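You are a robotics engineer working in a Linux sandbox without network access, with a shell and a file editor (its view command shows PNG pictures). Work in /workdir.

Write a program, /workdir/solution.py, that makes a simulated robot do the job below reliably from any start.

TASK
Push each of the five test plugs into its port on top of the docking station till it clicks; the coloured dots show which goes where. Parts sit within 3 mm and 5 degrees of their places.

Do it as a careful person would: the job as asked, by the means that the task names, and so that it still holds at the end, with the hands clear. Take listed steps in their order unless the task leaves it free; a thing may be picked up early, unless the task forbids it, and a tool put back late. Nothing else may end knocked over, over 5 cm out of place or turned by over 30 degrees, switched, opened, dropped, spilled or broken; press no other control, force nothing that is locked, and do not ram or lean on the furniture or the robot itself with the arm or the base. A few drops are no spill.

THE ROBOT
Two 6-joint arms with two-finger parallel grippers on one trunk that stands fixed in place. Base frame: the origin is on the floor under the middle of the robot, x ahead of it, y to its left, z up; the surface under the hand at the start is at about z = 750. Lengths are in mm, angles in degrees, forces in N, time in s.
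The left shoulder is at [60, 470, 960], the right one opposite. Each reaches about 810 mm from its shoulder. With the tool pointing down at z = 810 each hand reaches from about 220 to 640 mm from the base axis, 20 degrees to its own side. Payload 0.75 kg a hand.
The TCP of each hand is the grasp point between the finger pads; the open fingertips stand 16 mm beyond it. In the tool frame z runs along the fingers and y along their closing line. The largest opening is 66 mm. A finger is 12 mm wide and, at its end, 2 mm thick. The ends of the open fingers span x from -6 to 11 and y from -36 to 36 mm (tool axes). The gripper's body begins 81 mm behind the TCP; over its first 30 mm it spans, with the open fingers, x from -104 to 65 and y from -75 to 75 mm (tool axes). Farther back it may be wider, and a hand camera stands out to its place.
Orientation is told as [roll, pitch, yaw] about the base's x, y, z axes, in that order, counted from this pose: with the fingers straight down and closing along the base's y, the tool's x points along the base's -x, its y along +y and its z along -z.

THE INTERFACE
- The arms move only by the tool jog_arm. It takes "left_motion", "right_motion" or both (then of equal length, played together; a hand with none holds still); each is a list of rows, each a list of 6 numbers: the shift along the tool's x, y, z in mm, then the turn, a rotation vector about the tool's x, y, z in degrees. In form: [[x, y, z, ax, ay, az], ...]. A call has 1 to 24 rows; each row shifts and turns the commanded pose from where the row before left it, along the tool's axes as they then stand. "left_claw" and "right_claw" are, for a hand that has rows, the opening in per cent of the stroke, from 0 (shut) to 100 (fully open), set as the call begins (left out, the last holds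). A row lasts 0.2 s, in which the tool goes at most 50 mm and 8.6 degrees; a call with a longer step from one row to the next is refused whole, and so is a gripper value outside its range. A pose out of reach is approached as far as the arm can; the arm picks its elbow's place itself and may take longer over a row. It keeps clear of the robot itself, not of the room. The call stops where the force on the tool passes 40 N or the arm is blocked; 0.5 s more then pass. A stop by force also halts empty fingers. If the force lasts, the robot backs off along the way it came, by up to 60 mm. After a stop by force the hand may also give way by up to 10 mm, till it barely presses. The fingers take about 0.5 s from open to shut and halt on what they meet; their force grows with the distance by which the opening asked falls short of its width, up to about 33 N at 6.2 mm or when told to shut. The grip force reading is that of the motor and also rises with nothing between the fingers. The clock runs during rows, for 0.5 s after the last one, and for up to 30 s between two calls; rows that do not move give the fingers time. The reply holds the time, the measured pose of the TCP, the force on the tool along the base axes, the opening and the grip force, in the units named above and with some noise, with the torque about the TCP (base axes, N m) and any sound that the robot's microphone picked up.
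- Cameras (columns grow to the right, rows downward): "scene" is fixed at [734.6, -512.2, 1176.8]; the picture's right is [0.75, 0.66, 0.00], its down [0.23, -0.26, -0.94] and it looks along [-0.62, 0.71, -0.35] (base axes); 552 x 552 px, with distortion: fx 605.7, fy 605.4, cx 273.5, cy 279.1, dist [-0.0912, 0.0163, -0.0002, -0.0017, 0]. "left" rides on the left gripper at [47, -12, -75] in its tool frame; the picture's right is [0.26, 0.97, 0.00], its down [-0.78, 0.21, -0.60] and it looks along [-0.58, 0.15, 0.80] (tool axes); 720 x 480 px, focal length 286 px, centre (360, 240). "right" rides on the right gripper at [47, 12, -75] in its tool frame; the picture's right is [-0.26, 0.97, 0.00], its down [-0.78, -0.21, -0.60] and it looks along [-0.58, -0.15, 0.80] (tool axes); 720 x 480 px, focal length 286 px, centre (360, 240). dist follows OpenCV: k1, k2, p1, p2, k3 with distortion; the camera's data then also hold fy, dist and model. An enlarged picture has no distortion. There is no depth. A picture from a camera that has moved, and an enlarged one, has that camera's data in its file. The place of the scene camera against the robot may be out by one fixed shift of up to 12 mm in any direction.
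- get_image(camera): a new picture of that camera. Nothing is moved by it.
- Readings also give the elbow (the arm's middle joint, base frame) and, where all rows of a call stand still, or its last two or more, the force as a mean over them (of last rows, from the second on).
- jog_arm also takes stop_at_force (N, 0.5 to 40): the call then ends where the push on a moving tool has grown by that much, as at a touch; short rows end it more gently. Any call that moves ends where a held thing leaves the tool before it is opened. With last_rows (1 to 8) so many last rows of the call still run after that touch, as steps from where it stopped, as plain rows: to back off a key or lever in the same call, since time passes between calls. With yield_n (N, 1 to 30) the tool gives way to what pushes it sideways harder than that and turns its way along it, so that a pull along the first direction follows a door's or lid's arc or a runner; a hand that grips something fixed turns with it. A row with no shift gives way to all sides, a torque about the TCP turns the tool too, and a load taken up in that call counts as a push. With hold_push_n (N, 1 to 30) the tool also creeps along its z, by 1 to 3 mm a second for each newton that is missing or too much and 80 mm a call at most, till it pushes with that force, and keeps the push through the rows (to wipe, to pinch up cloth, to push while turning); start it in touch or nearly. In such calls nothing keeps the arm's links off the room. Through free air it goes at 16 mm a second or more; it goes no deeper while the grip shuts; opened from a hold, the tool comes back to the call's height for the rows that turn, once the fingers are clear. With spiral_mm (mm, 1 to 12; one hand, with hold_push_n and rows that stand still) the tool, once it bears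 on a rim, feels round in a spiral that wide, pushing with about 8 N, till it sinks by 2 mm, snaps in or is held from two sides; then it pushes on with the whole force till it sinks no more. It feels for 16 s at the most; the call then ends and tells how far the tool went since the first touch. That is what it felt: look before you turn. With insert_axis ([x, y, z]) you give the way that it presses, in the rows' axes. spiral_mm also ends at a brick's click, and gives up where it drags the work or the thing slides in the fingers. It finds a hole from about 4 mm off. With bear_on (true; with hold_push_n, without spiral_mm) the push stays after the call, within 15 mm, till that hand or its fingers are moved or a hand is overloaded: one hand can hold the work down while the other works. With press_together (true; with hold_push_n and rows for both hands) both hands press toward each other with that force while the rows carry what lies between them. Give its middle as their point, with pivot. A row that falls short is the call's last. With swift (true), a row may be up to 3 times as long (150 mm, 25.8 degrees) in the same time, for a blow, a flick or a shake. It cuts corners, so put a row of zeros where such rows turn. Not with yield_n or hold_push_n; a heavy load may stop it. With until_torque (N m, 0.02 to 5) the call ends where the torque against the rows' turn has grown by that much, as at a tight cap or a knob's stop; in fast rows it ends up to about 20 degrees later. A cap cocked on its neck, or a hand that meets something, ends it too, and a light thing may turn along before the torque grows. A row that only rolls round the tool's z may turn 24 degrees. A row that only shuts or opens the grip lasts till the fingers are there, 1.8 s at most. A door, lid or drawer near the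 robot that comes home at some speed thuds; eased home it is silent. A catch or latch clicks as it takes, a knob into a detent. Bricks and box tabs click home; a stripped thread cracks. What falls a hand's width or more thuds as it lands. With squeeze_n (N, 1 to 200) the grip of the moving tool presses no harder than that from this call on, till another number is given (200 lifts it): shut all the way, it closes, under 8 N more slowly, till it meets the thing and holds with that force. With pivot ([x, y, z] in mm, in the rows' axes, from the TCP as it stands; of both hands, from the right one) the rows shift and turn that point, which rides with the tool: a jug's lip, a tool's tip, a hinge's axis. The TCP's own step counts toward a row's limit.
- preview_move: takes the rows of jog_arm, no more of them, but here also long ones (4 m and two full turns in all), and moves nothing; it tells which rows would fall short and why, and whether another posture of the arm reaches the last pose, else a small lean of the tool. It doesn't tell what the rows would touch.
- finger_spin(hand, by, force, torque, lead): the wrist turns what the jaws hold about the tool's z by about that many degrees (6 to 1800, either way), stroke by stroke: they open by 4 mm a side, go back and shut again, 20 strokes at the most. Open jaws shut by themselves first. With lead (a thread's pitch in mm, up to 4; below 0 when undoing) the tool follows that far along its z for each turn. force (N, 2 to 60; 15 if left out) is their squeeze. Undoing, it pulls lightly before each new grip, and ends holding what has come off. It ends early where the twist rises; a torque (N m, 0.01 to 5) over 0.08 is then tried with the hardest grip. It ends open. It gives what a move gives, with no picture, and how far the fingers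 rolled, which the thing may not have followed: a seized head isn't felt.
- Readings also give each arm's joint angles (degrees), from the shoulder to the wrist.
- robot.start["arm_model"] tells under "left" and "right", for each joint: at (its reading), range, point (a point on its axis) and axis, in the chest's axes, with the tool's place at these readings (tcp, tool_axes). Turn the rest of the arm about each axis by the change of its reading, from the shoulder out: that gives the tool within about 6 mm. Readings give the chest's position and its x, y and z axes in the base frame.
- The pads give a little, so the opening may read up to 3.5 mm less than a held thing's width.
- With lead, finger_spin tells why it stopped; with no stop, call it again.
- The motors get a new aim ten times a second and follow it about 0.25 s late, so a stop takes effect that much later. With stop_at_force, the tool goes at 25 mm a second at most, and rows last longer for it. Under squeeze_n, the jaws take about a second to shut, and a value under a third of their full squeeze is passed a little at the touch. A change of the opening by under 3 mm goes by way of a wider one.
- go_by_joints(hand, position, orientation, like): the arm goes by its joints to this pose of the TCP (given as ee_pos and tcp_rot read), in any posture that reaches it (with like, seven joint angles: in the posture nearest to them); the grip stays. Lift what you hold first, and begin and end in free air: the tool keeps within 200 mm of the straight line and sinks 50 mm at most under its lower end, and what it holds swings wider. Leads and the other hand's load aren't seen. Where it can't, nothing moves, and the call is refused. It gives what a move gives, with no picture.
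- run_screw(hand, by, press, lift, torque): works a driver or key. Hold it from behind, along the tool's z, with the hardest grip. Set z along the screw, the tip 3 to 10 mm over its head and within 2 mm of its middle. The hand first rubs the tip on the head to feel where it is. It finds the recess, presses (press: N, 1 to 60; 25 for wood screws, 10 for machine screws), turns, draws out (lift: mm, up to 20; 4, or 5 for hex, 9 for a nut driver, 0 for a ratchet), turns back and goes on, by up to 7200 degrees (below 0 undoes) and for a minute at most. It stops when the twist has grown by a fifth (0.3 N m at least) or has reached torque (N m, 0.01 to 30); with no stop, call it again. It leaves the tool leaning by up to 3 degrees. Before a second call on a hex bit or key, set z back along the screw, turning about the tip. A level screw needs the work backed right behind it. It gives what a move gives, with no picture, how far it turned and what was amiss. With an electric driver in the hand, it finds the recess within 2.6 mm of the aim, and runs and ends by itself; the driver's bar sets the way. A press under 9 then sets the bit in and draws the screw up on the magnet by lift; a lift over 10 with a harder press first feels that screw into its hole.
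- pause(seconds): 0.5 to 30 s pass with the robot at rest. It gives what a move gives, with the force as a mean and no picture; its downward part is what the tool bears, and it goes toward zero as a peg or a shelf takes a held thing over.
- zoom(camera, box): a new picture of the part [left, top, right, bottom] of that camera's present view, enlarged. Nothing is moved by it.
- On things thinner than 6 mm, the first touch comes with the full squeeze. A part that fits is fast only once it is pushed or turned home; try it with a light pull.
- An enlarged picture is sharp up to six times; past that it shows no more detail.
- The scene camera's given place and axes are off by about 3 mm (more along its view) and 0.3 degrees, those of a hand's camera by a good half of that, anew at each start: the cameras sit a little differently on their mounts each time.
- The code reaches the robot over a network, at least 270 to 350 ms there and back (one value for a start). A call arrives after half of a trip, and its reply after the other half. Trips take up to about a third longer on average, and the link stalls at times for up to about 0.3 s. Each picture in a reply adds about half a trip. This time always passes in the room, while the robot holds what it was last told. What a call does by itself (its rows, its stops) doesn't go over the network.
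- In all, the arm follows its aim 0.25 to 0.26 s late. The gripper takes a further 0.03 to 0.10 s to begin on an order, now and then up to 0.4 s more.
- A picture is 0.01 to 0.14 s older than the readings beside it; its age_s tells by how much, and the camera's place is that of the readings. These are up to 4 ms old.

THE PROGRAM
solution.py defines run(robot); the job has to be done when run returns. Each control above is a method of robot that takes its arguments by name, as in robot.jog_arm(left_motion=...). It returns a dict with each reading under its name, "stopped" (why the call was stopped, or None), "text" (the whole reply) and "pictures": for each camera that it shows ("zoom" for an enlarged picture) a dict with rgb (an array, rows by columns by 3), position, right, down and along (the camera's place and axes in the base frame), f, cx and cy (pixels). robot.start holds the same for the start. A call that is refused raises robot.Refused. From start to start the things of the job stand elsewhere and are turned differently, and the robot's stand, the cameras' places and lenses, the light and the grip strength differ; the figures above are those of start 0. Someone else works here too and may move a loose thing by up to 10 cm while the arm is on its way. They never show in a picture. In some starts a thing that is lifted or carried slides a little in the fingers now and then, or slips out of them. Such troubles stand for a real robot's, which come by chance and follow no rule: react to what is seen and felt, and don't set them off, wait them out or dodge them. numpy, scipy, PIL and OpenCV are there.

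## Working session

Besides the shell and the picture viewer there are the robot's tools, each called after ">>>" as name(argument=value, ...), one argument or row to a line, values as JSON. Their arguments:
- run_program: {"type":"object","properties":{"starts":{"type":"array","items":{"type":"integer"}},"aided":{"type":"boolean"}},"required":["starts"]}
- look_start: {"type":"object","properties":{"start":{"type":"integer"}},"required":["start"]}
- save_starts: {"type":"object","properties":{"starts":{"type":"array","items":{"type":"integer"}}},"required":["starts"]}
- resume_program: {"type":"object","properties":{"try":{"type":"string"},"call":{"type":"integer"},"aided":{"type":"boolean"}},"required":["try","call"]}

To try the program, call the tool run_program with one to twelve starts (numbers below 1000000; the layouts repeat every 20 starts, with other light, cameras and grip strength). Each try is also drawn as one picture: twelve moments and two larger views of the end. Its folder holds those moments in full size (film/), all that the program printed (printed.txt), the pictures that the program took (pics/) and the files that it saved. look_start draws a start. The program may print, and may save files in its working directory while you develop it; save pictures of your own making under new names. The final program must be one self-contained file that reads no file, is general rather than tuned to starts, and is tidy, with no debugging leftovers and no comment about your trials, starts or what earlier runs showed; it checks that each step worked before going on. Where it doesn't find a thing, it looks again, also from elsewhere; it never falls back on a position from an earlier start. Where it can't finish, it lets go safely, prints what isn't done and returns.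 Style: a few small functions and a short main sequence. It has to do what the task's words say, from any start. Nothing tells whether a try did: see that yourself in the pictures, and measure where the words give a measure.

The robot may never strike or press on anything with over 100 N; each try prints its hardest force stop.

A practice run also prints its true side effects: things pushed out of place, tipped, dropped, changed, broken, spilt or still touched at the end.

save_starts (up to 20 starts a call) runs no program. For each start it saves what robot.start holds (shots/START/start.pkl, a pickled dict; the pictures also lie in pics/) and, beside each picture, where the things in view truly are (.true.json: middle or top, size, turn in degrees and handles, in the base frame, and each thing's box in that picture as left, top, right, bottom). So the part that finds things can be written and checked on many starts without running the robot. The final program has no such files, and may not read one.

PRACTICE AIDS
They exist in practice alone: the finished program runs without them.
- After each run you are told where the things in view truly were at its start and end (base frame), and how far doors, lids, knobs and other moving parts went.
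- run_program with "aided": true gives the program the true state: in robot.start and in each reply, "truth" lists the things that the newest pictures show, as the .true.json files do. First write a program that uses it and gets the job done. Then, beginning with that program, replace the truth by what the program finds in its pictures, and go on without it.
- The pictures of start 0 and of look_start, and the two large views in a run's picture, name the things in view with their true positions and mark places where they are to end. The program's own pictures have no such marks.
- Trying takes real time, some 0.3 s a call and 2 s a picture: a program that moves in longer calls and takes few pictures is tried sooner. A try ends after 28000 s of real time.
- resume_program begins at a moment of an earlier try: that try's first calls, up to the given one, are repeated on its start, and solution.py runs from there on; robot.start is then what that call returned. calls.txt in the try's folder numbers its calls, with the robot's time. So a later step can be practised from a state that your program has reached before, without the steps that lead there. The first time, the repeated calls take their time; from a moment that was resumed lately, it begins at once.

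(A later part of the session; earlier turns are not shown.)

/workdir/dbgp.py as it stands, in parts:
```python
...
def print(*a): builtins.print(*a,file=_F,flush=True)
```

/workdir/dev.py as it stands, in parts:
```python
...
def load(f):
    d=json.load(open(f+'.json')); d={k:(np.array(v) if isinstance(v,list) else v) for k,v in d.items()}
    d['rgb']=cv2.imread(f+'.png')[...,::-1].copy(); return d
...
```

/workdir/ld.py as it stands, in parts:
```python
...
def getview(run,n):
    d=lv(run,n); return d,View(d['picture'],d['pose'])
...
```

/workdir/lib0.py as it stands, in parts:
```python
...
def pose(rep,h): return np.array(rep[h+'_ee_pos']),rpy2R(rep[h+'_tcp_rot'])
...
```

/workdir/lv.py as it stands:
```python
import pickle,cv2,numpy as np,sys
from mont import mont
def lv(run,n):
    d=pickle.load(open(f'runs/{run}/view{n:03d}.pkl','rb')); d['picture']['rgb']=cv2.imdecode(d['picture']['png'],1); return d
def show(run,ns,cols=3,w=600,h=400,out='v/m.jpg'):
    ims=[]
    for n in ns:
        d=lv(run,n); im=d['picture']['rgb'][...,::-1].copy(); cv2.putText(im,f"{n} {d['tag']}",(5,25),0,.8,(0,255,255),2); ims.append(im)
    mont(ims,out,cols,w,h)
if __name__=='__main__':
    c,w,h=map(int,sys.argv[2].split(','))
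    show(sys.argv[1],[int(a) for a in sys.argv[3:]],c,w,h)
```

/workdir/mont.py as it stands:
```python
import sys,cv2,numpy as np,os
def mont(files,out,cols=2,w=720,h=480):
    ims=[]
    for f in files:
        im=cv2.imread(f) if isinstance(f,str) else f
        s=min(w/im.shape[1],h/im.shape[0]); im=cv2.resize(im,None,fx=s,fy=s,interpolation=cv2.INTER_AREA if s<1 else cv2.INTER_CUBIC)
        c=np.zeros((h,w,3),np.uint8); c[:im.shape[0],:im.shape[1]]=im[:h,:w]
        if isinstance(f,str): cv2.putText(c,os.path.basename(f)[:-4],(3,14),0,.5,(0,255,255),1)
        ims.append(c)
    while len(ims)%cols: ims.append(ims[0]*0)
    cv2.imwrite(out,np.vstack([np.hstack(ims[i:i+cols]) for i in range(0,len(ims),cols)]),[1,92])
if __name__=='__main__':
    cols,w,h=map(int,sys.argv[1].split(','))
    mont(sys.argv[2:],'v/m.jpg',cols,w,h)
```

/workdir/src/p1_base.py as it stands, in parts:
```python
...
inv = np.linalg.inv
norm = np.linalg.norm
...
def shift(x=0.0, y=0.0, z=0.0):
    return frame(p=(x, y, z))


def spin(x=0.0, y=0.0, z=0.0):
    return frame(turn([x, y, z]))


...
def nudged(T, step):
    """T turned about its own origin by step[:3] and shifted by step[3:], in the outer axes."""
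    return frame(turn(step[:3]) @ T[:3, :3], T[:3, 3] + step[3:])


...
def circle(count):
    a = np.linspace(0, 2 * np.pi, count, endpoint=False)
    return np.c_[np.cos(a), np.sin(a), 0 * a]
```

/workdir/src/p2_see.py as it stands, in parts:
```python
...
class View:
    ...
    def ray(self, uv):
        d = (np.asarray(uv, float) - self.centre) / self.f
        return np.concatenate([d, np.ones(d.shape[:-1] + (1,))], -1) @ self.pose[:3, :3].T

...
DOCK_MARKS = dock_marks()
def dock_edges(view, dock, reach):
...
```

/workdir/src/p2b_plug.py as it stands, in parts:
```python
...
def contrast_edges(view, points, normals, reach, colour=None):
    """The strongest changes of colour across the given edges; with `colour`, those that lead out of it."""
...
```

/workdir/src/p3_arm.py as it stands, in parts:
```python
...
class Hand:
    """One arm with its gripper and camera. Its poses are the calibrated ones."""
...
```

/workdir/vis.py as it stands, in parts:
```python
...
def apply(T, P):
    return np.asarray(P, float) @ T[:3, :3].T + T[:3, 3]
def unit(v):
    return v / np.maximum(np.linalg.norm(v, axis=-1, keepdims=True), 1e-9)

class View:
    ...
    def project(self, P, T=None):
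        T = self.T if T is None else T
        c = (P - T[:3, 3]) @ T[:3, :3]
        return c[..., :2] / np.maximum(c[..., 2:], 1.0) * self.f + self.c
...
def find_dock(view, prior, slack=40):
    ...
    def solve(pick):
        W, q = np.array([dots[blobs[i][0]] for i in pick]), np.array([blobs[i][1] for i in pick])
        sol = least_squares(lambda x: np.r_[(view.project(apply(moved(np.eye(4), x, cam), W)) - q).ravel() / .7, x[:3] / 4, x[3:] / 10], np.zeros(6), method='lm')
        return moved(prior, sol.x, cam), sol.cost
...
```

View /workdir/v/m.jpg

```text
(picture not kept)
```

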